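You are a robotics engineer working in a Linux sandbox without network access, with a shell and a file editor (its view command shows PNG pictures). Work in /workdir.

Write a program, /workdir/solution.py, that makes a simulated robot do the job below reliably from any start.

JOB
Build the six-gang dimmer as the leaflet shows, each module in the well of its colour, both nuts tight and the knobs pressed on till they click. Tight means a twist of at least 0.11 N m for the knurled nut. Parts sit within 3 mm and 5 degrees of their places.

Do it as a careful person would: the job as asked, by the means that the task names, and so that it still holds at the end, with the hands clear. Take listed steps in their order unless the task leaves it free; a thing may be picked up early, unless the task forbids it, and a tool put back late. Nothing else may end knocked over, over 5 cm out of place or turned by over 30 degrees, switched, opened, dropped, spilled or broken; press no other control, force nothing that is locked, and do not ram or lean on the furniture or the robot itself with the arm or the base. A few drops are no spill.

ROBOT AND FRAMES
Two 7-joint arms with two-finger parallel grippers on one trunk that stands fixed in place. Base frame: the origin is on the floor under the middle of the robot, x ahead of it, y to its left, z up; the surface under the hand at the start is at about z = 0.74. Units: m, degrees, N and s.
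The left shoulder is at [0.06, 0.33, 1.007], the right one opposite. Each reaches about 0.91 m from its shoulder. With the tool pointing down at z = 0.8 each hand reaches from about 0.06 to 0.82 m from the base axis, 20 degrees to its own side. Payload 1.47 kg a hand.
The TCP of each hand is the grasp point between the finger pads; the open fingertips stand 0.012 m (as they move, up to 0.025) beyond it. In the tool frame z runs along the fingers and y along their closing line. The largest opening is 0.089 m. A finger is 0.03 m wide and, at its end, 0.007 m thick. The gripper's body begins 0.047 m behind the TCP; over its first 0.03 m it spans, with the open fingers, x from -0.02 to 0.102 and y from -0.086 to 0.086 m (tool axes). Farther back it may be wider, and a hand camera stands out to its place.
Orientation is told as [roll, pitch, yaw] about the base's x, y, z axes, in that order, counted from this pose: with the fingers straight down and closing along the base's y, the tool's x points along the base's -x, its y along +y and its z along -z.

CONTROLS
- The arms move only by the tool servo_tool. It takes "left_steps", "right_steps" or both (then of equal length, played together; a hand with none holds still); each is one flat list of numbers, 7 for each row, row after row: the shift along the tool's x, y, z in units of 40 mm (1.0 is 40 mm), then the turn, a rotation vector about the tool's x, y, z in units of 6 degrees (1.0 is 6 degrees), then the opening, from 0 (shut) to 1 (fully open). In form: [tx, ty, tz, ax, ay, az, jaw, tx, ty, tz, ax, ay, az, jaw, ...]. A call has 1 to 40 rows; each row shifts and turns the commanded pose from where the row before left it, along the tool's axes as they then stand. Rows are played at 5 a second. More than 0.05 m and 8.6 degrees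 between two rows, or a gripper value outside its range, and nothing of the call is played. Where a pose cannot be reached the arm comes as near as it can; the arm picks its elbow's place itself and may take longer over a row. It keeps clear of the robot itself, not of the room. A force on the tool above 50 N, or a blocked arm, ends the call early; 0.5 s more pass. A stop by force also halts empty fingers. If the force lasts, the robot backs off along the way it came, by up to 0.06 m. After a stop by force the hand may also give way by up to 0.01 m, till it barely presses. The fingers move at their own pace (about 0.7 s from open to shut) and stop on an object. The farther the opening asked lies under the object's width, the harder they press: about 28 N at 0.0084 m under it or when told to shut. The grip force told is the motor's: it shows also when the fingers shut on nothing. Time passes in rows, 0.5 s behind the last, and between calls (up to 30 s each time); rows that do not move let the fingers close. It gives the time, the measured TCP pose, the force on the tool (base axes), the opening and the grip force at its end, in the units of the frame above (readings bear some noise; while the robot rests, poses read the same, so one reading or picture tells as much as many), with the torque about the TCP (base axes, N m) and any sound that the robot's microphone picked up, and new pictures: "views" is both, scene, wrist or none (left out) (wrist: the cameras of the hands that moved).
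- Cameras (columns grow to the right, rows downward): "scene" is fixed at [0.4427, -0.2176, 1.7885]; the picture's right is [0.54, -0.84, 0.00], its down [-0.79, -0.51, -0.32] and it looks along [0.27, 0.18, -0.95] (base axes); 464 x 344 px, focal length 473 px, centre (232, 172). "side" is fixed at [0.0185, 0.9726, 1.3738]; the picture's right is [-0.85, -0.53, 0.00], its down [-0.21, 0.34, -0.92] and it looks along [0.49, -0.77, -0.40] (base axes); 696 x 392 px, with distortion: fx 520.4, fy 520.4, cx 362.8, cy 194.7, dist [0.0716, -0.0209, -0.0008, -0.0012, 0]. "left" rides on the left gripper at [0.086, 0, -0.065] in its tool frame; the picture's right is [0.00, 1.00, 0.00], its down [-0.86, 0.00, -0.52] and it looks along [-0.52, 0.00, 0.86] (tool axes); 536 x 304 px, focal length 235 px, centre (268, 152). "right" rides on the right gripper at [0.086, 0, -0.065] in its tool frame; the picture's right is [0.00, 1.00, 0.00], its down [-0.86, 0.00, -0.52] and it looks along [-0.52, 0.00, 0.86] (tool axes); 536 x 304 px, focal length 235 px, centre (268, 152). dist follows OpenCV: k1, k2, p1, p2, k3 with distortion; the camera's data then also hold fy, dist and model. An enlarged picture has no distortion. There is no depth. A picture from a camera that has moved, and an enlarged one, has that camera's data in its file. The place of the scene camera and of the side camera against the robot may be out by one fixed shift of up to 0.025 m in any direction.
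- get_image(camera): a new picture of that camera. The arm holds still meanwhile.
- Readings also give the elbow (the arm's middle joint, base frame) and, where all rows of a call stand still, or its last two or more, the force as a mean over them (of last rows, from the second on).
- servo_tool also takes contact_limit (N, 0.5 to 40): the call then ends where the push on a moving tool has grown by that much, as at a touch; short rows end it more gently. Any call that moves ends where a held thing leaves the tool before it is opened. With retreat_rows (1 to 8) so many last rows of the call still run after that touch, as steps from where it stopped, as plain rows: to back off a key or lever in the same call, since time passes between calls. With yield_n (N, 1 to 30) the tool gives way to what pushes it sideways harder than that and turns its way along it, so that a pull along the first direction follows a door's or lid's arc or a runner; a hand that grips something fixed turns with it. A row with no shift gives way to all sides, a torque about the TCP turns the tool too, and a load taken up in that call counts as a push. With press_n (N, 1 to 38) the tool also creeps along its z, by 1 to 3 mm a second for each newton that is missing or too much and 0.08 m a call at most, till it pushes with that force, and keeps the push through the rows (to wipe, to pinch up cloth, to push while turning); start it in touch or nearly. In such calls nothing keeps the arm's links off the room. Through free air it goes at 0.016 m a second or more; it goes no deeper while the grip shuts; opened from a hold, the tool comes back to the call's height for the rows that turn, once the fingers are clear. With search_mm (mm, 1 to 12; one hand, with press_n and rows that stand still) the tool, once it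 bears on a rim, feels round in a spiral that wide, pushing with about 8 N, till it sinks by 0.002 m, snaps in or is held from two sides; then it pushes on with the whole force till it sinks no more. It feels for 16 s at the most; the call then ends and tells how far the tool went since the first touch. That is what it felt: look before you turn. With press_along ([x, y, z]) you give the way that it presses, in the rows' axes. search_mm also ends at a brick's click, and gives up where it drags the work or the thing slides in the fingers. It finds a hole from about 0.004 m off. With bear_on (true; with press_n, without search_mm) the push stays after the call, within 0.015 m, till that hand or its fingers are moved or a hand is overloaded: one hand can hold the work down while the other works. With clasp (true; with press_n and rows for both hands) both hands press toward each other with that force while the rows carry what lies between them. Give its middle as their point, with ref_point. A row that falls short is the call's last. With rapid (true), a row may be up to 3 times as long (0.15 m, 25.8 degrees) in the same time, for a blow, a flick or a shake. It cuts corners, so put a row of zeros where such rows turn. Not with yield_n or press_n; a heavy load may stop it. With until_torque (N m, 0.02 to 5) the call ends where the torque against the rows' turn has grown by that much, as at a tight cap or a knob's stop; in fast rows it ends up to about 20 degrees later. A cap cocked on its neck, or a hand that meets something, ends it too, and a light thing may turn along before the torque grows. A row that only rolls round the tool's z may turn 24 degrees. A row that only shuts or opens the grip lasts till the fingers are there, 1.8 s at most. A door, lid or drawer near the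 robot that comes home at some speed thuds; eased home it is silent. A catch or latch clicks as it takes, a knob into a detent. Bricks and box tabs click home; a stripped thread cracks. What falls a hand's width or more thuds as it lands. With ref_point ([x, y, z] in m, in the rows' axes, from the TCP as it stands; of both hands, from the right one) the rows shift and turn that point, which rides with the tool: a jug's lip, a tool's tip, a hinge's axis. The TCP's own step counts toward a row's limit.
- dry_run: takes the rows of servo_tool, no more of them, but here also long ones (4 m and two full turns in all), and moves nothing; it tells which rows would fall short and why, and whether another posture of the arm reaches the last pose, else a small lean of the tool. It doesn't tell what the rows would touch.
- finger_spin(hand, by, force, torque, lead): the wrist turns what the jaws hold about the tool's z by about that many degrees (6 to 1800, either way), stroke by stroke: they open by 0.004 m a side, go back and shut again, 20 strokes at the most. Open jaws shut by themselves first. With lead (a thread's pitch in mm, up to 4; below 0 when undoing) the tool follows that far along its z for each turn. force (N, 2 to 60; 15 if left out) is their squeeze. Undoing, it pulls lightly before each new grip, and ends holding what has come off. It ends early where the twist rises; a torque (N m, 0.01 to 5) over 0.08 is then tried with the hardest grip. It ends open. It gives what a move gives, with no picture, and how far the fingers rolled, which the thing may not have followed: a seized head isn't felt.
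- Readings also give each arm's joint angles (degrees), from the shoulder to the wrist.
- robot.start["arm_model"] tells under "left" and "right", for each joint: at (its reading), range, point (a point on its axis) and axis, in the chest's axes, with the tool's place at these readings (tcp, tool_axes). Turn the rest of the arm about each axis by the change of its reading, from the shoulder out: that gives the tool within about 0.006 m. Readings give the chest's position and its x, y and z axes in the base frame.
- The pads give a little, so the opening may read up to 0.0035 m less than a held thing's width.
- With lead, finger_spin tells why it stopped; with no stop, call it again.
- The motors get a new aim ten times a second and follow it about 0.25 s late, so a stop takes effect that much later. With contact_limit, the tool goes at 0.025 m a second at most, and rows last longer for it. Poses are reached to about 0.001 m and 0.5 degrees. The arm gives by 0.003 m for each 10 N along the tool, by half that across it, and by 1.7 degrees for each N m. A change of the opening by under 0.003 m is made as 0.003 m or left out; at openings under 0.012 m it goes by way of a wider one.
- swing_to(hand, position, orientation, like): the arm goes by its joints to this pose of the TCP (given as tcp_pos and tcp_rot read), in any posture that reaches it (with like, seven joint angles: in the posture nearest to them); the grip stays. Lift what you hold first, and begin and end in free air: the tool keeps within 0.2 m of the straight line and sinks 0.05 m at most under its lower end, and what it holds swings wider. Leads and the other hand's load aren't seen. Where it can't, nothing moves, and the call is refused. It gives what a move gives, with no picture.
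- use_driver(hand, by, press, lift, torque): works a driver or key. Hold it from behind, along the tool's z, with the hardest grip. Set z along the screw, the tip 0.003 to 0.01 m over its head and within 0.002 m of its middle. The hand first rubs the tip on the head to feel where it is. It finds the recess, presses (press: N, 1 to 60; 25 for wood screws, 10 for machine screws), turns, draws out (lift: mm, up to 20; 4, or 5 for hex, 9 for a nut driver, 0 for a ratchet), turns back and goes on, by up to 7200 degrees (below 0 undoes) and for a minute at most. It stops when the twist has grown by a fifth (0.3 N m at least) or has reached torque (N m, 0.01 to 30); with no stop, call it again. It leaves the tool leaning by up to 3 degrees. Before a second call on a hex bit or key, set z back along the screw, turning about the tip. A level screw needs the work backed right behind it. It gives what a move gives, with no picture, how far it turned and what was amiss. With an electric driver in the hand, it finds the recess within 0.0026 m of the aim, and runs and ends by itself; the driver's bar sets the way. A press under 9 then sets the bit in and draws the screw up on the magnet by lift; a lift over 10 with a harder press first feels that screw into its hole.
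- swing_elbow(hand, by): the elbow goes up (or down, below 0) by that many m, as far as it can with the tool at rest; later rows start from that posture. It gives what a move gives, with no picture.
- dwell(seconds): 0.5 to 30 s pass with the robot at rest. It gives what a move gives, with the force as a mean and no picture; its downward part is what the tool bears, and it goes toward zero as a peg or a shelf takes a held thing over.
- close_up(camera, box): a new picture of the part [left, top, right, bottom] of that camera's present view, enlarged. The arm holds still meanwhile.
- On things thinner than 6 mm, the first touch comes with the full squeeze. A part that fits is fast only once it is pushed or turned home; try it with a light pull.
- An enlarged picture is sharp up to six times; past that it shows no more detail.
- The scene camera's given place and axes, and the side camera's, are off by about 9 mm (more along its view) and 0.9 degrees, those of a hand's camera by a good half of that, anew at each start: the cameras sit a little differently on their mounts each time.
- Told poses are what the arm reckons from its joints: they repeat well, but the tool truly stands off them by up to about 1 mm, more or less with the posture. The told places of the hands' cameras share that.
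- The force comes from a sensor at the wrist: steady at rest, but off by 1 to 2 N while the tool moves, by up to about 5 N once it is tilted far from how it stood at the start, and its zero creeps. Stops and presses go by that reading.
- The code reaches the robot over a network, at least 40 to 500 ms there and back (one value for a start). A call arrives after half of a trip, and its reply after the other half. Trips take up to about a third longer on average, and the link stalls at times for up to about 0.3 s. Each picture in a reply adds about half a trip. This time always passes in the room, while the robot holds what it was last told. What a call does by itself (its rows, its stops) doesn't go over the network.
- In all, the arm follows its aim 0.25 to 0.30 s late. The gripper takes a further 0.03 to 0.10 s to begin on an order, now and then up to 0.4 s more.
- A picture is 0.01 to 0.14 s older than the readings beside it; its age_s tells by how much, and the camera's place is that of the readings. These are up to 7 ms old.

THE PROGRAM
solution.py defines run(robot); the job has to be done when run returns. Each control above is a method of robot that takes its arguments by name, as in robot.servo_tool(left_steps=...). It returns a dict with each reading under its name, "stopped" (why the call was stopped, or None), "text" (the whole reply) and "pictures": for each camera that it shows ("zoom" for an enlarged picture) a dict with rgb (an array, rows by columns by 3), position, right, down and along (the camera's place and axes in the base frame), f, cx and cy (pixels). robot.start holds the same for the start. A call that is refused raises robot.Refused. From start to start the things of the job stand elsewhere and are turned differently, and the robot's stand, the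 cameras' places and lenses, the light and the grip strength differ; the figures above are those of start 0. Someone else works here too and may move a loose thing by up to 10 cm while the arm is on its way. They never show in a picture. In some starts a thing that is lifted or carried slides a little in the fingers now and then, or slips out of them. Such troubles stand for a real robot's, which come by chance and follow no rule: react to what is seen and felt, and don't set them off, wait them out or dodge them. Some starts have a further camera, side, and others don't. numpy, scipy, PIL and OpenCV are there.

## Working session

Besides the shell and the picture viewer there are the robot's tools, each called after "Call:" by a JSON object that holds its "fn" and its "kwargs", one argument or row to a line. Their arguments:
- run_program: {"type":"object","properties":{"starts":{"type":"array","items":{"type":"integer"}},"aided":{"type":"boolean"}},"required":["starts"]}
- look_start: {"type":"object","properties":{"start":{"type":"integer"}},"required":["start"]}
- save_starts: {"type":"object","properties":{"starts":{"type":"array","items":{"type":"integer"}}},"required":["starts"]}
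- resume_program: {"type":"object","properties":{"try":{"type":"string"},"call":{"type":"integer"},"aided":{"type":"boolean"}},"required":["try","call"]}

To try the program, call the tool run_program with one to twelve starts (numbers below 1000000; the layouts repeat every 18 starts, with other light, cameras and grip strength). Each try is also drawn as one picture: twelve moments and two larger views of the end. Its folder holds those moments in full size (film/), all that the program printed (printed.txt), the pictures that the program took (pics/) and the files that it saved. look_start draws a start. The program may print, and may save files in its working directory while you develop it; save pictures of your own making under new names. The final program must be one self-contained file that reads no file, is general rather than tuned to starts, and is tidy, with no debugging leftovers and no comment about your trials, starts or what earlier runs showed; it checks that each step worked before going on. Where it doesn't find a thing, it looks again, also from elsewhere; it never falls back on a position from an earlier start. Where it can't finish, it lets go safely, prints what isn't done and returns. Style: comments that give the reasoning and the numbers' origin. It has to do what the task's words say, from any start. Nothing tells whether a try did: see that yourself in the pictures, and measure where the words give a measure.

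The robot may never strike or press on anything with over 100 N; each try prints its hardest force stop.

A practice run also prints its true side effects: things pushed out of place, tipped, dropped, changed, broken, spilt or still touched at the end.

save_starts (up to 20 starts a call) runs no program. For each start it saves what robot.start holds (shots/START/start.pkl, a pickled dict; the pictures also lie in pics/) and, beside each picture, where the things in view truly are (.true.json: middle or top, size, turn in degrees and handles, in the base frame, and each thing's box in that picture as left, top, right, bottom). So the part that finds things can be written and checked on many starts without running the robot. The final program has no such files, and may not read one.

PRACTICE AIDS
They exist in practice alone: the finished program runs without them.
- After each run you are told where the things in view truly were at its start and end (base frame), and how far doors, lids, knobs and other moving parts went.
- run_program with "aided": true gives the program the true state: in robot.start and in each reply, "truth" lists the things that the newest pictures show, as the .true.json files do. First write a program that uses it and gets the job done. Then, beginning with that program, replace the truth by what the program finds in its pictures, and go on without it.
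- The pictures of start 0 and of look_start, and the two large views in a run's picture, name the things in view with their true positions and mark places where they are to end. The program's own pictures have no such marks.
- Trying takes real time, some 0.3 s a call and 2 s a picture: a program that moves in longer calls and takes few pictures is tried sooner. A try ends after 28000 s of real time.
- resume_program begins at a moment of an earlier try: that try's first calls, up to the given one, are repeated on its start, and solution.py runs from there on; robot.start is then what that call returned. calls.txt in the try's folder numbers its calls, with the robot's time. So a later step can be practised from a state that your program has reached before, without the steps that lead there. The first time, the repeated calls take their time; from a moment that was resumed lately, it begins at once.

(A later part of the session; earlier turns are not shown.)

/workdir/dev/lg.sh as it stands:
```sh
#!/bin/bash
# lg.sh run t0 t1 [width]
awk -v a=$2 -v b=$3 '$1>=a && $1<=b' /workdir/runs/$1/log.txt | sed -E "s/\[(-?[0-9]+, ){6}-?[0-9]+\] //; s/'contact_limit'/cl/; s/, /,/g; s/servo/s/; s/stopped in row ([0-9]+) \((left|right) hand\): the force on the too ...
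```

```bash
cd /workdir/runs && for s in 3 8 12; do echo == $s; ../dev/lg.sh 022_start$s 0 900 330 | grep -E "FIT [0-9]+ nut|finge|SETB.*nut|feel_top|insert #.*(press|TOUCH)|PLAN.*nut" | sed -E "s/'force': 15,//; s/,'lead': 0.8//; s/handle.//; s/the twist at the wrist.*/TWIST/; s/the (left|right) tool went since the first touch/went/" | awk '/nut/{f=1} f' | head -32| cut -c1-190; done
```

```text
== 3
 417.6 PLAN left nut None [741.9,148.7] lean 0 w 0.018 facing 345 cost 1.7 clear 21.5 [-61.0,0.0] 180
 421.9 inspect FIT 68 nut q 1.00 [741.1,147.5,740.0] yaw 0.0 d [0.6,0.1,0.0] [0.0,0.0,0.0]
 421.9 PLAN left nut None [741.1,147.5] lean 0 w 0.018 facing 345 cost 4.7 clear 20.8 [-61.0,0.0] 180
 435.1 insert/see_held FIT 69 nut q 1.00 [610.9,11.3,805.5] yaw -90.3 d [-2.5,0.3,0.1] [0.0,0.0,0.0]
 440.8 insert #224 l s 8 {cl: 4.0} [610.0,6.4,810.5] [-0.3,0.0,89.8] F [-0.1,-0.1,0.4] w 17.6 ["TOUCH 8
 459.5 tighten_nut #225 l finge 0 {'by': 360,'torque': 0.13} [611.2,7.7,808.2] [-0.1,0.0,149.9] F [0.2,0.7,0.0] w 3.9 ['fingers rolled: 120.0','strokes: 2','stopped: the grip shut on nothing
 465.0 tighten_nut #228 l finge 0 {'by': 1800,'torque': 0.13} [610.3,7.4,810.0] [0.0,0.0,89.4] F [-0.6,-0.2,0.0] w 0.0 ['fingers rolled: 0.0','strokes: 0','stopped: the jaws are shut,and hol
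 497.0 tighten_nut #231 l finge 0 {'by': 1800,'torque': 0.13} [610.6,7.1,809.9] [0.1,0.1,-120.3] F [-0.4,-0.1,0.5] w 0.0 ['fingers rolled: 120.0','strokes: 2','stopped: the grip shut on noth
 503.2 tighten_nut #234 l finge 0 {'by': 1800,'torque': 0.13} [610.3,7.1,810.0] [0.1,0.0,89.7] F [-0.3,0.0,0.0] w 0.0 ['fingers rolled: 0.0','strokes: 0','stopped: the jaws are shut,and hold
 507.9 tighten_nut #237 l finge 0 {'by': 1800,'torque': 0.13} [610.3,7.2,810.0] [0.1,0.0,89.7] F [-0.3,0.1,-0.1] w 0.0 ['fingers rolled: 0.0','strokes: 0','stopped: the jaws are shut,and hol
 509.9 tighten_nut SETBACK the nut does not get tight
 543.5 PLAN left nut None [696.3,301.2] lean 0 w 0.018 facing 0 cost 1.1 clear 14.5 [-61.0,0.0] 180
 551.1 inspect FIT 79 nut q 1.00 [695.2,302.0,740.0] yaw 0.0 d [0.8,-0.1,0.0] [0.0,0.0,0.0]
 551.1 PLAN left nut None [695.2,302.0] lean 0 w 0.018 facing 0 cost 3.6 clear 13.3 [-61.0,0.0] 180
 564.7 insert/see_held FIT 80 nut q 0.95 [610.5,10.3,805.5] yaw -90.3 d [-0.9,0.1,-0.1] [0.0,0.0,0.0]
 570.2 insert #272 l s 8 {cl: 4.0} [610.7,7.7,810.5] [0.1,-0.1,89.7] F [-0.3,0.4,0.2] w 17.9 ["TOUCH 8
 598.0 tighten_nut #273 l finge 0 {'by': 360,'torque': 0.13} [610.3,9.5,809.7] [0.0,0.0,89.4] F [-0.3,0.1,-0.1] w 28.0 ['fingers rolled: 360.0','strokes: 4']
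 660.5 tighten_nut #276 l finge 0 {'by': 1800,'torque': 0.13} [610.7,8.6,802.2] [0.5,-0.4,-31.0] F [-0.3,0.0,-0.1] w 27.7 ['fingers rolled: 1020.0','strokes: 7']
 729.3 tighten_nut #279 l finge 0 {'by': 1800,'torque': 0.13} [610.4,8.6,802.8] [0.0,-0.5,120.1] F [-0.1,0.0,-0.1] w 27.7 ['fingers rolled: 925.0','strokes: 8','stopped: TWIST
 745.2 tighten_nut #282 l finge 0 {'by': 90,'torque': 0.19} [610.3,9.3,804.3] [0.0,0.0,71.0] F [-0.3,-0.1,0.0] w 27.7 ['fingers rolled: 45.0','strokes: 2','stopped: TWIST
 747.8 feel_top/rise #284 l s 5 [610.6,9.1,830.7] [0.0,0.0,89.6] F [-0.4,0.0,-0.3] w 27.7 
 749.4 tighten_nut/feel_top #285 l s 4 [609.9,8.4,834.0] [0.0,0.0,89.6] F [-0.4,0.1,-0.1] w 0.0 
 750.4 tighten_nut/feel_top #286 l s 2 [609.9,8.4,833.9] [0.0,0.0,89.6] F [-0.2,0.0,-0.2] w 0.0 
 754.1 tighten_nut/feel_top #287 l s 16 {cl: 3} [610.3,7.9,814.7] [0.1,0.0,89.6] F [-0.2,0.2,0.6] w 0.0 ["TOUCH 15
== 8
 450.7 PLAN left nut None [717.3,124.0] lean 0 w 0.018 facing 0 cost 1.3 clear 6.1 [-61.0,0.0] 180
 455.4 inspect FIT 62 nut q 0.95 [717.1,123.6,740.0] yaw 0.0 d [0.9,0.3,0.0] [0.0,0.0,0.0]
 455.4 PLAN left nut None [717.1,123.6] lean 0 w 0.018 facing 0 cost 4.4 clear 5.8 [-61.0,0.0] 180
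 469.0 insert/see_held FIT 63 nut q 0.89 [611.3,61.2,805.7] yaw -90.5 d [-1.0,0.5,-0.1] [0.0,0.0,0.0]
 474.6 insert #238 l s 8 {cl: 4.0} [611.0,59.9,807.8] [-0.2,0.0,89.6] F [0.5,0.2,0.6] w 17.5 ["TOUCH 8
 501.8 tighten_nut #239 l finge 0 {'by': 360,'torque': 0.13} [611.2,60.0,806.2] [0.1,0.0,88.9] F [-0.7,-0.1,0.2] w 27.7 ['fingers rolled: 360.0','strokes: 4']
 563.4 tighten_nut #242 l finge 0 {'by': 1800,'torque': 0.13} [610.3,60.4,801.7] [0.4,0.3,-31.1] F [-0.3,0.3,0.2] w 27.4 ['fingers rolled: 1020.0','strokes: 7']
 622.3 tighten_nut #245 l finge 0 {'by': 1800,'torque': 0.13} [611.2,60.6,801.8] [0.1,0.0,75.1] F [0.1,-0.2,0.2] w 27.4 ['fingers rolled: 764.0','strokes: 7','stopped: TWIST
 640.6 tighten_nut #248 l finge 0 {'by': 90,'torque': 0.19} [611.1,60.0,803.8] [0.1,-0.1,-6.8] F [-0.2,0.2,0.1] w 27.7 ['fingers rolled: 90.0','strokes: 3']
 642.2 tighten_nut SETBACK the nut does not get tight
 645.2 PLAN left nut None [805.8,-43.8] lean 45 w 0.018 facing 330 cost 6.3 clear 17.7 None None
 648.2 inspect FIT 65 nut q 0.93 [807.3,-43.3,740.0] yaw 0.0 d [-0.4,0.0,0.0] [0.0,0.0,0.0]
 648.2 PLAN left nut None [807.3,-43.3] lean 45 w 0.018 facing 330 cost 9.3 clear 16.4 None None
 671.7 PLAN left nut None [520.0,-80.0] lean 0 w 0.018 facing 315 cost 0.7 clear 29.8 [-61.0,0.0] 180
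 674.1 inspect FIT 67 nut q 0.95 [520.4,-78.9,740.0] yaw 0.0 d [0.3,-0.4,0.0] [0.0,0.0,0.0]
 674.1 PLAN left nut None [520.4,-78.9] lean 0 w 0.018 facing 315 cost 3.7 clear 30.0 [-61.0,0.0] 180
 686.2 insert/see_held FIT 68 nut q 0.47 [611.1,61.5,806.2] yaw -90.3 d [-0.2,0.4,0.0] [0.0,0.0,0.0]
 691.0 insert #276 l s 8 {cl: 4.0} [611.0,60.1,817.2] [-0.2,0.0,89.2] F [-0.5,0.1,0.3] w 17.9 ["TOUCH 4
 708.2 insert #277 l s 1 {'press_n': 8,'search_mm': 3} [614.8,61.7,815.8] [-0.1,0.2,88.8] F [0.0,3.2,8.0] w 17.5 ['went: [0.0037,0.0021,-0.0015]']
 708.2 insert SETBACK the nut does not go in
 724.1 PLAN left nut None [520.0,-80.0] lean 0 w 0.018 facing 315 cost 3.7 clear 30.7 [-61.0,0.0] 180
 725.6 inspect FIT 70 nut q 0.98 [520.5,-81.3,740.0] yaw 0.0 d [0.4,-0.4,0.0] [0.0,0.0,0.0]
 725.6 PLAN left nut None [520.5,-81.3] lean 0 w 0.018 facing 315 cost 6.7 clear 31.0 [-61.0,0.0] 180
 737.9 insert/see_held FIT 71 nut q 0.58 [610.8,61.2,805.1] yaw -90.4 d [-0.7,0.4,-0.1] [0.0,0.0,0.0]
 742.5 insert #297 l s 8 {cl: 4.0} [610.6,59.4,815.8] [0.0,-0.1,89.6] F [-0.6,0.6,0.5] w 17.5 ["TOUCH 3
 759.8 insert #298 l s 1 {'press_n': 8,'search_mm': 3} [612.5,61.5,815.1] [0.0,0.3,90.1] F [-3.1,2.6,9.7] w 17.5 ['went: [0.0014,0.0023,-0.0011]']
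 759.8 insert SETBACK the nut does not go in
 775.7 PLAN left nut None [520.0,-80.0] lean 0 w 0.018 facing 315 cost 6.7 clear 30.7 [-61.0,0.0] 180
 777.2 inspect FIT 73 nut q 0.98 [520.6,-80.4,740.0] yaw 0.0 d [0.3,-0.3,0.0] [0.0,0.0,0.0]
 777.2 PLAN left nut None [520.6,-80.4] lean 0 w 0.018 facing 315 cost 9.7 clear 30.6 [-61.0,0.0] 180
 789.3 insert/see_held FIT 74 nut q 0.58 [611.4,61.5,805.1] yaw -90.5 d [-0.8,0.5,-0.0] [0.0,0.0,0.0]
 794.1 insert #318 l s 8 {cl: 4.0} [610.4,60.0,816.0] [0.0,-0.2,89.5] F [-0.9,0.3,0.9] w 17.5 ["TOUCH 4
== 12
 330.9 PLAN left nut None [545.1,-97.6] lean 0 w 0.018 facing 345 cost 0.9 clear 7.1 [61.0,0.0] 180
 335.2 inspect FIT 54 nut q 0.98 [544.4,-97.9,740.0] yaw 0.0 d [0.7,-0.2,0.0] [0.0,0.0,0.0]
 335.2 PLAN left nut None [544.4,-97.9] lean 0 w 0.018 facing 345 cost 3.9 clear 7.6 [61.0,0.0] 180
 348.1 insert/see_held FIT 55 nut q 1.00 [659.3,31.3,805.9] yaw -89.6 d [-0.9,-0.2,-0.1] [0.0,0.0,0.0]
 353.6 insert #185 l s 8 {cl: 4.0} [660.0,30.0,807.7] [0.0,-0.2,90.5] F [-1.4,1.4,-2.4] w 18.0 ["TOUCH 8
 372.1 tighten_nut #186 l finge 0 {'by': 360,'torque': 0.13} [661.9,27.9,810.2] [-0.1,0.0,170.3] F [0.3,-0.2,0.2] w 0.0 ['fingers rolled: 100.0','strokes: 2','stopped: the grip shut on nothi
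 377.8 tighten_nut #189 l finge 0 {'by': 1800,'torque': 0.13} [661.0,28.6,809.2] [-0.1,0.0,90.3] F [0.2,-0.1,0.3] w 0.0 ['fingers rolled: 0.0','strokes: 0','stopped: the jaws are shut,and ho
 382.4 tighten_nut #192 l finge 0 {'by': 1800,'torque': 0.13} [661.1,28.6,809.2] [-0.1,0.0,90.3] F [0.3,-0.3,0.1] w 0.0 ['fingers rolled: 0.0','strokes: 0','stopped: the jaws are shut,and ho
 387.3 tighten_nut #195 l finge 0 {'by': 1800,'torque': 0.13} [660.9,28.6,809.2] [0.0,-0.3,90.3] F [0.4,-0.4,0.2] w 0.0 ['fingers rolled: 0.0','strokes: 0','stopped: the jaws are shut,and ho
 391.9 tighten_nut #198 l finge 0 {'by': 1800,'torque': 0.13} [661.1,28.8,809.2] [0.3,0.1,90.3] F [0.3,-0.2,0.3] w 0.0 ['fingers rolled: 0.0','strokes: 0','stopped: the jaws are shut,and hol
 394.4 tighten_nut SETBACK the nut does not get tight
 397.3 PLAN right nut None [760.0,-460.0] lean 0 w 0.018 facing 345 cost 2.9 clear 77.7 [-61.0,0.0] 0
 405.8 inspect FIT 57 nut q 0.98 [759.7,-457.6,740.0] yaw 0.0 d [-2.0,-0.9,0.0] [0.0,0.0,0.0]
 405.8 PLAN right nut None [759.7,-457.6] lean 0 w 0.018 facing 345 cost 5.3 clear 78.0 [-61.0,0.0] 0
 419.6 insert/see_held FIT 58 nut q 0.75 [661.9,-94.5,805.6] yaw 90.7 d [-2.8,-0.2,0.1] [0.0,0.0,0.0]
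 425.0 insert #216 r s 8 {cl: 4.0} [660.9,-89.0,811.7] [0.1,-0.1,-89.4] F [-0.8,-0.3,-0.2] w 18.0 ["TOUCH 7
 430.8 insert #217 r s 1 {'press_n': 8,'search_mm': 3} [660.1,-90.2,808.1] [-0.4,-0.2,-89.6] F [-0.9,-0.7,0.3] w 18.0 ['went: [-0.001,-0.0013,-0.0036]','stopped in row 1 (right hand): it san
 449.2 tighten_nut #218 r finge 0 {'by': 360,'torque': 0.13} [659.8,-91.0,807.1] [0.4,-0.1,90.1] F [-0.4,-0.2,-0.4] w 27.9 ['fingers rolled: 360.0','strokes: 3']
 513.9 tighten_nut #221 r finge 0 {'by': 1800,'torque': 0.13} [659.3,-91.0,801.6] [0.1,-0.3,30.9] F [-0.4,-0.2,-0.4] w 27.5 ['fingers rolled: 1140.0','strokes: 7']
 565.4 tighten_nut #224 r finge 0 {'by': 1800,'torque': 0.13} [660.0,-90.9,802.1] [0.6,0.4,178.6] F [-0.3,-0.1,-0.5] w 27.9 ['fingers rolled: 686.0','strokes: 6','stopped: TWIST
 584.2 tighten_nut #227 r finge 0 {'by': 90,'torque': 0.19} [658.6,-91.1,803.8] [-0.3,-0.1,179.5] F [-0.4,-0.3,-0.2] w 27.5 ['fingers rolled: 90.0','strokes: 3']
 585.8 tighten_nut SETBACK the nut does not get tight
 620.7 PLAN left nut None [708.6,124.7] lean 0 w 0.018 facing 345 cost 1.2 clear 14.9 [61.0,0.0] 180
 627.6 inspect FIT 68 nut q 0.32 [706.0,127.5,740.0] yaw 0.0 d [0.2,1.4,0.0] [0.0,0.0,0.0]
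 627.6 inspect SETBACK there is no nut at [0.71 0.13]
 658.1 PLAN left nut None [703.2,123.2] lean 0 w 0.018 facing 345 cost 1.2 clear 15.0 [61.0,0.0] 180
 665.4 inspect FIT 78 nut q 0.30 [706.2,127.4,740.0] yaw 0.0 d [0.3,1.5,0.0] [0.0,0.0,0.0]
 665.4 inspect SETBACK there is no nut at [0.71 0.13]
```

```bash
cd /workdir; ls; ls dev src; wc -l src/*; cat src/p0_head.py; cat src/p1_vision.py
```

```text
dev
pics
runs
shots
solution.py
src
start0
dev:
build.py
c1.py
dl.py
e1.py
e2.py
e3.py
e4.py
e5.py
e6.py
e7.py
e8.py
e9.py
fit0.py
fit1.py
fit2.py
fit3.py
fit4.py
he.npy
hooks.py
lay.py
lg.sh
mk.sh
mk2.sh
mock.py
mont.py
off.py
show.py
t1.py
t2.py
t3.py
t4.py
t5.py
t6.py
t7.py
v2.npy
x1.py
xl2.py
xlib.py

src:
p0_head.py
p1_vision.py
p2_arm.py
p3_plan.py
p4_job.py
  154 src/p0_head.py
  299 src/p1_vision.py
  201 src/p2_arm.py
  185 src/p3_plan.py
  378 src/p4_job.py
 1217 total
"""Build the six-gang dimmer: six modules, the faceplate, two nuts, six knobs.

Everything is found with the hand cameras. They first survey the table, then work out their own
mounting error from several views of the screwed-down box. Each part is looked at again just
before it is taken and once more in the fingers, is lowered by touch, and is checked afterwards.
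Lengths are in metres and angles in degrees.
"""
import itertools
import math

import cv2
import numpy as np
from scipy import ndimage
from scipy.optimize import least_squares
from scipy.spatial.transform import Rotation

# The kit's sizes, as enlarged pictures and the fingertips measure them.
TABLE = 0.74
FLOOR = TABLE + 0.004                # the wells' floors, which bear the colour patches
PLATE_SEAT = 0.0327                  # the fitted plate's face above the wells' floors
PLATE_SIZE = 0.164
REST_HEIGHT = TABLE + 0.038          # the plate's face while it lies on its rest
WELLS = np.array([(x, y, 0.0) for y in (-0.03, 0.03) for x in (-0.0356, 0.0, 0.0356)])
STUDS = np.array([(-0.061, 0.0, 0.0), (0.061, 0.0, 0.0)])
HUES = {"red": (-25, 15), "green": (80, 165), "blue": (195, 255), "gold": (25, 62)}
COLOURS = ("red", "green", "blue")

FULL_OPENING = 0.0888
CAMERA_PITCH = 31                    # with the hand leaning by this much its camera looks straight down
CARRY_HEIGHT = TABLE + 0.066         # 12 mm over the tallest thing of the kit, a fitted knob
UP = np.array([0.0, 0.0, 1.0])


class Setback(Exception):
    """A step did not work, and has to begin again with a new look."""


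# ---------------------------------------------------------------------------------- geometry

def wrap(angle, period=360):
    return (angle + period / 2) % period - period / 2


def heading(angle):
    return np.array([math.cos(math.radians(angle)), math.sin(math.radians(angle)), 0.0])


def bearing(vector):
    return math.degrees(math.atan2(vector[1], vector[0]))


def apart(one, other):
    return math.hypot(one[0] - other[0], one[1] - other[1])


def turn(angle):
    """Rotation about the vertical."""
    return np.column_stack([heading(angle), heading(angle + 90), UP])


def rotation_vector(matrix):
    return Rotation.from_matrix(matrix).as_rotvec()


def tool_axes(facing, lean=0.0):
    """The tool's axes with its camera side toward `facing` and its fingers leaning out that way."""
    sin, cos = math.sin(math.radians(lean)), math.cos(math.radians(lean))
    x, z = heading(facing) * cos + UP * sin, heading(facing) * sin - UP * cos
    return np.column_stack([x, np.cross(z, x), z])


def fingertip(width):
    """How far the tips stand beyond the TCP (12 to 25 mm): each finger swings on a 55 mm link."""
    return math.sqrt(0.055 ** 2 - (width / 2 - 0.009) ** 2) - 0.03


class Pose:
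    """A frame: the place of its origin and its axes as columns. A part's origin is under its middle."""

    def __init__(self, place, axes=np.eye(3)):
        self.place, self.axes = np.array(place, float), axes

    def __call__(self, points):
        return self.place + np.asarray(points) @ self.axes.T

    def __matmul__(self, other):
        return Pose(self(other.place), self.axes @ other.axes)

    def inverse(self):
        return Pose(-self.axes.T @ self.place, self.axes.T)

    def nudged(self, change):
        """Shifted by change[:3] and turned about its origin by the rotation vector change[3:]."""
        return Pose(self.place + change[:3], Rotation.from_rotvec(change[3:]).as_matrix() @ self.axes)

    def moved(self, change):
        """The same along and about its own axes."""
        return self @ Pose(np.zeros(3)).nudged(change)

    def change_to(self, other):
        return np.append(other.place - self.place, rotation_vector(other.axes @ self.axes.T))

    def raised(self, height):
        return Pose(self.place + UP * height, self.axes)

    @property
    def yaw(self):
        return bearing(self.axes[:, 0])

    @property
    def tilt(self):
        return math.degrees(math.acos(np.clip(self.axes[2, 2], -1, 1)))


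class Grid:
    """Square cells over a part of the table; arrays on it are indexed [x, y]."""

    def __init__(self, low, high, cell):
        self.low, self.cell = np.array(low[:2], float), cell
        self.shape = tuple(np.round((np.array(high[:2]) - self.low) / cell).astype(int) + 1)
        self.xy = self.low + cell * np.moveaxis(np.indices(self.shape), 0, -1)

    def points(self, height):
        return np.dstack([self.xy, np.full(self.shape, height)])

    def place(self, index, height=TABLE):
        return np.append(self.low + self.cell * np.asarray(index), height)

    def read(self, array, place):
        index = np.round((place[:2] - self.low) / self.cell).astype(int)
        return array[tuple(np.clip(index, 0, np.array(self.shape) - 1))]

    def shifted(self, array, offset):
        """For each cell, the array's value at `offset` from it."""
        move = np.float32([[1, 0, -offset[1] / self.cell], [0, 1, -offset[0] / self.cell]])
        return cv2.warpAffine(array, move, self.shape[::-1])

    def blur(self, array, sigma):
        return cv2.GaussianBlur(array, (0, 0), sigma / self.cell)

    def morph(self, array, operation, diameter):
        size = 2 * round(diameter / self.cell / 2) + 1
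        disc = cv2.getStructuringElement(cv2.MORPH_ELLIPSE, (size, size))
        return cv2.morphologyEx(np.float32(array), operation, disc)

    def blobs(self, mask, smallest, largest):
        """The middles of the mask's patches whose area lies in that range."""
        _, _, stats, middles = cv2.connectedComponentsWithStats(np.uint8(mask))
        areas = stats[1:, cv2.CC_STAT_AREA] * self.cell ** 2
        return [self.place(middle[::-1]) for middle in middles[1:][(smallest < areas) & (areas < largest)]]


BENCH = Grid((0.28, -0.614), (1.06, 0.58), 0.002)     # the table, as far as the hands can reach

from p0_head import *

# ------------------------------------------------------------------------------------ seeing

class View:
    """A hand camera's picture. The arm's mount correction is applied each time it is used."""

    def __init__(self, arm, picture):
        self.arm = arm
        self.rgb = cv2.GaussianBlur(np.float32(picture["rgb"]), (0, 0), 0.6)
        axes = np.column_stack([picture[key] for key in ("right", "down", "along")])
        self.told = Pose(picture["position"], Rotation.from_matrix(axes).as_matrix())
        self.focal = picture["f"]
        self.centre = np.array([picture["cx"], picture["cy"]]) - 0.5     # as an array index
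        self.fingers = arm.measured(finger_corners(arm.width))

    def camera(self, mount=None):
        return self.told.moved(self.arm.mount if mount is None else mount)

    def project(self, points, mount=None):
        local = self.camera(mount).inverse()(points)
        return self.centre + self.focal * local[..., :2] / np.maximum(local[..., 2:], 1e-3)

    def scale(self, place):
        """Pixels for each metre at that place."""
        return self.focal / self.camera().inverse()(place)[2]

    def plan(self, image, grid, height):
        """The image as seen from straight above, for what lies at that height."""
        return sample(image, self.project(grid.points(height)), cv2.BORDER_CONSTANT)

    def unhidden(self):
        """1 where the hand's own fingers are not in the way."""
        mask = np.ones(self.rgb.shape[:2], np.float32)
        for finger in self.fingers:
            cv2.fillConvexPoly(mask, cv2.convexHull(np.int32(self.project(finger))), 0)
        return mask

    def contrast(self):
        """Brightness as a multiple of the table's, which makes up the darker part of a wide view."""
        brightness = self.rgb.mean(2)
        return brightness / np.percentile(brightness[self.unhidden() > 0], 30)

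    def colour(self, name):
        """The saturation of the pixels of that hue, damped in the dark, where grain has a hue too."""
        hue, saturation, value = cv2.split(cv2.cvtColor(self.rgb, cv2.COLOR_RGB2HSV))
        low, high = HUES[name]
        return saturation * value / (value + 15) * ((hue - low) % 360 < high - low)


def finger_corners(width):
    """Corners round each finger and its linkage, in the tool's frame."""
    profile = ((-0.002, 0.002), (0.014, 0.002), (-0.002, -0.065), (0.045, -0.065))
    return np.array([[(x, side * (width / 2 + y), fingertip(width) + z) for x in (-0.017, 0.017) for y, z in profile]
                     for side in (-1, 1)])


def sample(image, pixels, border=cv2.BORDER_REPLICATE):
    pixels = np.float32(pixels)
    return cv2.remap(np.float32(image), pixels[..., 0], pixels[..., 1], cv2.INTER_LINEAR, borderMode=border)


def rectangle(size_x, size_y, centre):
    return np.array([(1, 1, 0), (1, -1, 0), (-1, -1, 0), (-1, 1, 0)]) * (size_x / 2, size_y / 2, 0) + centre


def circle(diameter, centre):
    return np.array([heading(angle) for angle in range(0, 360, 10)]) * diameter / 2 + centre


def colourful(rgb):
    return (rgb.max(2) - rgb.min(2)) / 100


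def pale(rgb):
    """High on white and gold; on red, green and blue two of the three channels are low."""
    return np.median(rgb, 2) / 100


def bright(rgb):
    return rgb.mean(2) / 100


def golden(rgb):
    """High on brass, dark or lit, and on its burnt-out highlights."""
    green, blue = rgb[..., 1], rgb[..., 2]
    return np.clip(np.maximum((green - blue) / (green + 15) / 0.3, (green - 200) / 40), 0, 1)


# A shape is the image in which its edges show, and convex pieces, each with the way that image
# changes across the piece's outline: 1 falls outward, -1 rises, 0 either.
MODULE_DOTS = [(x, y, 0.03) for x in (-0.007, 0, 0.007) for y in (-0.0142, 0.0142)]
NUT_PROFILE = ((0.0177, 0), (0.0189, 0.0112), (0.012, 0.0135))
SHAPES = {
    "box": (colourful, [(rectangle(0.0177, 0.0277, well), 1) for well in WELLS]),
    "module": (pale, [(rectangle(0.0181, 0.0181, (0, 0, 0.03)), 1)] + [(circle(0.0046, dot), 1) for dot in MODULE_DOTS]),
    "knob": (bright, [(circle(0.0216, (0, 0, 0.016)), 0), (circle(0.0238, (0, 0, 0.0146)), 0)]),
    "nut": (golden, [(np.vstack([circle(diameter, (0, 0, z)) for diameter, z in NUT_PROFILE]), 1)]),
    "plate": (bright, [(rectangle(PLATE_SIZE, PLATE_SIZE, (0, 0, 0)), 1)] + [(circle(0.0118, hole), -1) for hole in WELLS]),
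}


def outline(view, pieces, pose):
    """Points 1.5 mm apart on the pieces' outlines as the view sees them, their normals in the picture and signs."""
    points, normals, signs = [], [], []
    for piece, sign in pieces:
        pixels = view.project(pose(piece))
        hull = cv2.convexHull(np.float32(pixels), returnPoints=False)[:, 0]
        following = np.roll(hull, -1)
        sides = pixels[following] - pixels[hull]
        lengths = np.linalg.norm(sides, axis=1)
        ends = np.cumsum(lengths)
        count = int(np.clip(ends[-1] / view.scale(pose.place) / 0.0015, 10, 120))
        along = (np.arange(count) + 0.5) * ends[-1] / count
        side = np.searchsorted(ends, along)
        share = ((ends[side] - along) / lengths[side])[:, None]
        points.append(piece[hull[side]] * share + piece[following[side]] * (1 - share))
        normals.append(sides[side, ::-1] * (1, -1) / lengths[side, None])
        signs.append(np.full(count, sign))
    return np.vstack(points), np.vstack(normals), np.concatenate(signs)


def edge_strength(image, pixels, normals, signs):
    """The image's step across the outline at pixels[point, trial], counted the way its sign asks."""
    across, along = 0.75 * normals[:, None], normals[:, None, ::-1] * (1, -1)
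    fall = sum(sample(image, pixels + k * along - across) - sample(image, pixels + k * along + across) for k in (-1, 0, 1)) / 3
    return np.where(signs[:, None] == 0, abs(fall), fall * signs[:, None])


def fit(kind, view, start, spread, reach=0.003):
    """Lay a shape's outlines on the edges in the view, from at most `reach` off.

    `spread` is how far each of the six pose values may be expected to lie from `start`, in its axes;
    0 holds one fixed. Gives the pose, and the share of the outline that has an edge within 0.3 mm or 0.6 pixels.
    """
    feature, pieces = SHAPES[kind]
    image, spread, scale = feature(view.rgb), np.array(spread, float), view.scale(start.place)
    # First slide the whole outline about: single points would each run to the nearest edge, right or wrong.
    points, normals, signs = outline(view, pieces, start)
    shifts = np.mgrid[-1:1:41j, -1:1:41j].reshape(2, -1).T * reach * scale
    strength = edge_strength(image, view.project(start(points))[:, None] + shifts, normals, signs)
    shift = shifts[np.argmax(np.sqrt(np.maximum(strength, 0)).sum(0))]
    values = np.zeros(6)
    for leeway in (0.001, 0.0007, 0.0005, 0.0004):
        pose = start.moved(values * spread)
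        points, normals, signs = outline(view, pieces, pose)
        pixels = view.project(pose(points)) + shift
        steps = np.linspace(-1, 1, 25) * max(leeway * scale, 1.5)
        strength = edge_strength(image, pixels[:, None] + steps[:, None] * normals[:, None], normals, signs)
        best, peak = strength.argmax(1), strength.max(1)
        top = np.maximum(strength - 0.7 * peak[:, None], 0) + 1e-9
        found = pixels + (top @ steps / top.sum(1))[:, None] * normals
        inside = ((pixels > 2) & (pixels < np.array(image.shape[::-1]) - 3)).all(1)
        inside &= sample(view.unhidden(), pixels[None])[0] > 0.5
        sharp = inside & (peak > 0.05) & (0 < best) & (best < len(steps) - 1)

        def misses(trial):
            return ((view.project(start.moved(trial * spread)(points)) - found) * normals).sum(1)[sharp] / scale

        def residuals(trial):
            # Cauchy's loss: an edge that is hidden or mistaken has little say.
            miss = misses(trial) / (leeway / 2)
            return np.append(np.sign(miss) * np.sqrt(np.log1p(miss ** 2)), trial)

        if shift.any():
            values = least_squares(lambda trial: np.append(misses(trial) / leeway, trial), values, method="lm").x
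        values, shift = least_squares(residuals, values, method="lm", max_nfev=100).x, np.zeros(2)
    return start.moved(values * spread), np.sum(abs(misses(values)) < max(0.0003, 0.6 / scale)) / max(inside.sum(), 0.4 * len(inside))


def solve_mount(sightings, box):
    """The camera's mount error and the box's pose that best explain (view, box pose as seen) pairs.

    Also gives the root mean square of what stays unexplained.
    """
    corners = np.vstack([piece for piece, _ in SHAPES["box"][1]])
    seen = [view.project(pose(corners)) for view, pose in sightings]
    # The mount is out by some 5 mm and half a degree; the box stands level at a known height.
    spread = np.array([0.01] * 3 + [0.02] * 3 + [0.02, 0.02, 0.0005, 0, 0, 0.1])

    def residuals(values):
        mount, change = np.split(values * spread, 2)
        misses = [(view.project(box.nudged(change)(corners), mount) - pixels) / view.scale(box.place)
                  for (view, _), pixels in zip(sightings, seen)]
        return np.append(np.ravel(misses) / 0.001, values)

    solution = least_squares(residuals, np.zeros(12), loss="soft_l1", f_scale=0.5)
    mount, change = np.split(solution.x * spread, 2)
    return mount, box.nudged(change), 0.001 * np.sqrt(np.mean(solution.fun[:-12] ** 2))


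def find_lattice(feature, height):
    """Score and pose of the best six marks at the wells' spacing; the weakest of the six counts."""
    best = (-np.inf, None)
    for yaw in range(0, 180, 4):
        score = np.min([BENCH.shifted(feature, mark) for mark in WELLS @ turn(yaw).T], 0)
        index = np.unravel_index(np.argmax(score), score.shape)
        if score[index] > best[0]:
            best = (score[index], Pose(BENCH.place(index, height), turn(yaw)))
    return best


def detect_box(view):
    """The box, by the six colour patches in its dark wells."""
    plan = view.plan(sum(view.colour(name) for name in COLOURS), BENCH, FLOOR)
    return find_lattice((BENCH.blur(plan, 0.006) - BENCH.blur(plan, 0.014)) * ~sheets(view), FLOOR)


def detect_plate(view, height=REST_HEIGHT):
    """The plate, by the six dark holes in its bright face."""
    plan = BENCH.blur(view.plan(bright(view.rgb), BENCH, height), 0.002)
    return find_lattice(BENCH.morph(plan, cv2.MORPH_BLACKHAT, 0.02), height)


def sheets(view):
    """Where the view shows something large and bright (leaflet, plate, floor) in place of the table."""
    mask = BENCH.morph(view.plan(view.contrast(), BENCH, TABLE) > 1.45, cv2.MORPH_CLOSE, 0.006)
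    solid = BENCH.morph(mask, cv2.MORPH_OPEN, 0.016)
    return BENCH.morph(ndimage.binary_fill_holes(BENCH.morph(solid, cv2.MORPH_CLOSE, 0.03)), cv2.MORPH_OPEN, 0.05) > 0


def match_module(view, colour, near):
    """Score and pose of a module's top: a coloured face with a pale square and six gold dots."""
    grid = Grid(near - 0.044, near + 0.044, 0.001)
    plan = view.plan(view.colour(colour), grid, near[2] + 0.03)
    cells = Grid((-0.024, -0.024), (0.024, 0.024), 0.001).xy
    best = (-np.inf, None)
    for yaw in range(0, 180, 4):
        x, y = np.moveaxis(abs(cells @ turn(yaw)[:2, :2]), -1, 0)
        marks = (np.maximum(x, y) < 0.009) | (np.hypot(np.minimum(x, abs(x - 0.007)), y - 0.014) < 0.0022)
        face = (x < 0.0135) & (y < 0.019) & ~marks
        score = cv2.matchTemplate(plan, np.float32(face / face.sum() - marks / marks.sum()), cv2.TM_CCORR)
        index = np.unravel_index(np.argmax(score), score.shape)
        if score[index] > best[0]:
            best = (score[index], Pose(grid.place(np.add(index, 24), near[2]), turn(yaw)))
    return best


class Part:
    """A loose module (with its colour), nut or knob. `slant` is how obliquely it was seen."""

    def __init__(self, kind, pose, colour=None, slant=0.0):
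        self.kind, self.pose, self.colour, self.slant, self.failures = kind, pose, colour, slant, 0

    @property
    def place(self):
        return self.pose.place


def detect_parts(view):
    """The modules, nuts and knobs that stand in this view."""
    found = []
    for colour in COLOURS:
        mask = BENCH.morph(view.plan(view.colour(colour), BENCH, TABLE + 0.025) > 0.3, cv2.MORPH_CLOSE, 0.016)
        for middle in BENCH.blobs(mask, 5e-4, 4e-3):
            score, pose = match_module(view, colour, middle)
            if score > 0.1:
                found.append(Part("module", pose, colour))
    gold = BENCH.morph(view.plan(view.colour("gold"), BENCH, TABLE + 0.008) > 0.25, cv2.MORPH_CLOSE, 0.01)
    round_parts = [Part("nut", Pose(middle)) for middle in BENCH.blobs(BENCH.morph(gold, cv2.MORPH_OPEN, 0.008), 1e-4, 8e-4)]
    # A knob's top is brighter than what lies round it, on all but two of twelve sides.
    plan = BENCH.blur(view.plan(view.contrast(), BENCH, TABLE + 0.016), 0.0015)
    steps = [BENCH.shifted(plan, heading(a) * 0.008) - BENCH.shifted(plan, heading(a) * 0.016) for a in range(0, 360, 30)]
    score = BENCH.blur(np.sort(steps, 0)[2], 0.002)
    peaks = (score > 0.25) & (score >= BENCH.morph(score, cv2.MORPH_DILATE, 0.03))
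    round_parts += [Part("knob", Pose(BENCH.place(index))) for index in np.argwhere(peaks)]
    for part in round_parts:    # a module's top has gold and bright marks, and a nut is bright too
        if all(apart(part.place, other.place) > (0.026 if other.kind == "module" else 0.016) for other in found):
            found.append(part)
    camera = view.camera().place
    for part in found:
        part.slant = apart(part.place, camera) / (camera[2] - TABLE)
    whole = BENCH.morph(view.plan(view.unhidden(), BENCH, TABLE + 0.015) > 0.99, cv2.MORPH_ERODE, 0.026) * ~sheets(view)
    return [part for part in found if BENCH.read(whole, part.place)]


def detect_leaflet(views, plate):
    """Pose (x pointing back from the middle of its foot) and width of the leaning leaflet, or None.

    Each view throws the leaflet onto another part of the table; its footprint is what they all share.
    """
    covered, seen = np.ones(BENCH.shape, bool), np.zeros(BENCH.shape, bool)
    for view in views:
        visible = view.plan(view.unhidden(), BENCH, TABLE) > 0.99
        covered &= ~visible | (view.plan(view.contrast(), BENCH, TABLE) > 1.3)
        seen |= visible
    beside_plate = np.linalg.norm(BENCH.xy - plate.place[:2], axis=2) > 0.125
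    labels, count = ndimage.label(BENCH.morph(covered & seen & beside_plate, cv2.MORPH_OPEN, 0.006))
    best = None
    for label in range(1, count + 1):
        cells = BENCH.xy[labels == label]
        middle, size, angle = cv2.minAreaRect(np.float32(cells))
        back = wrap(angle, 90)
        depth, width = np.ptp(cells @ turn(back)[:2, :2], axis=0)
        # The floor beside the table is bright as well, but runs lengthwise.
        if width > max(0.2, depth) and (best is None or width > best[1]):
            best = (Pose(np.append(middle, TABLE) - heading(back) * depth / 2, turn(back)), width)
    return best
```

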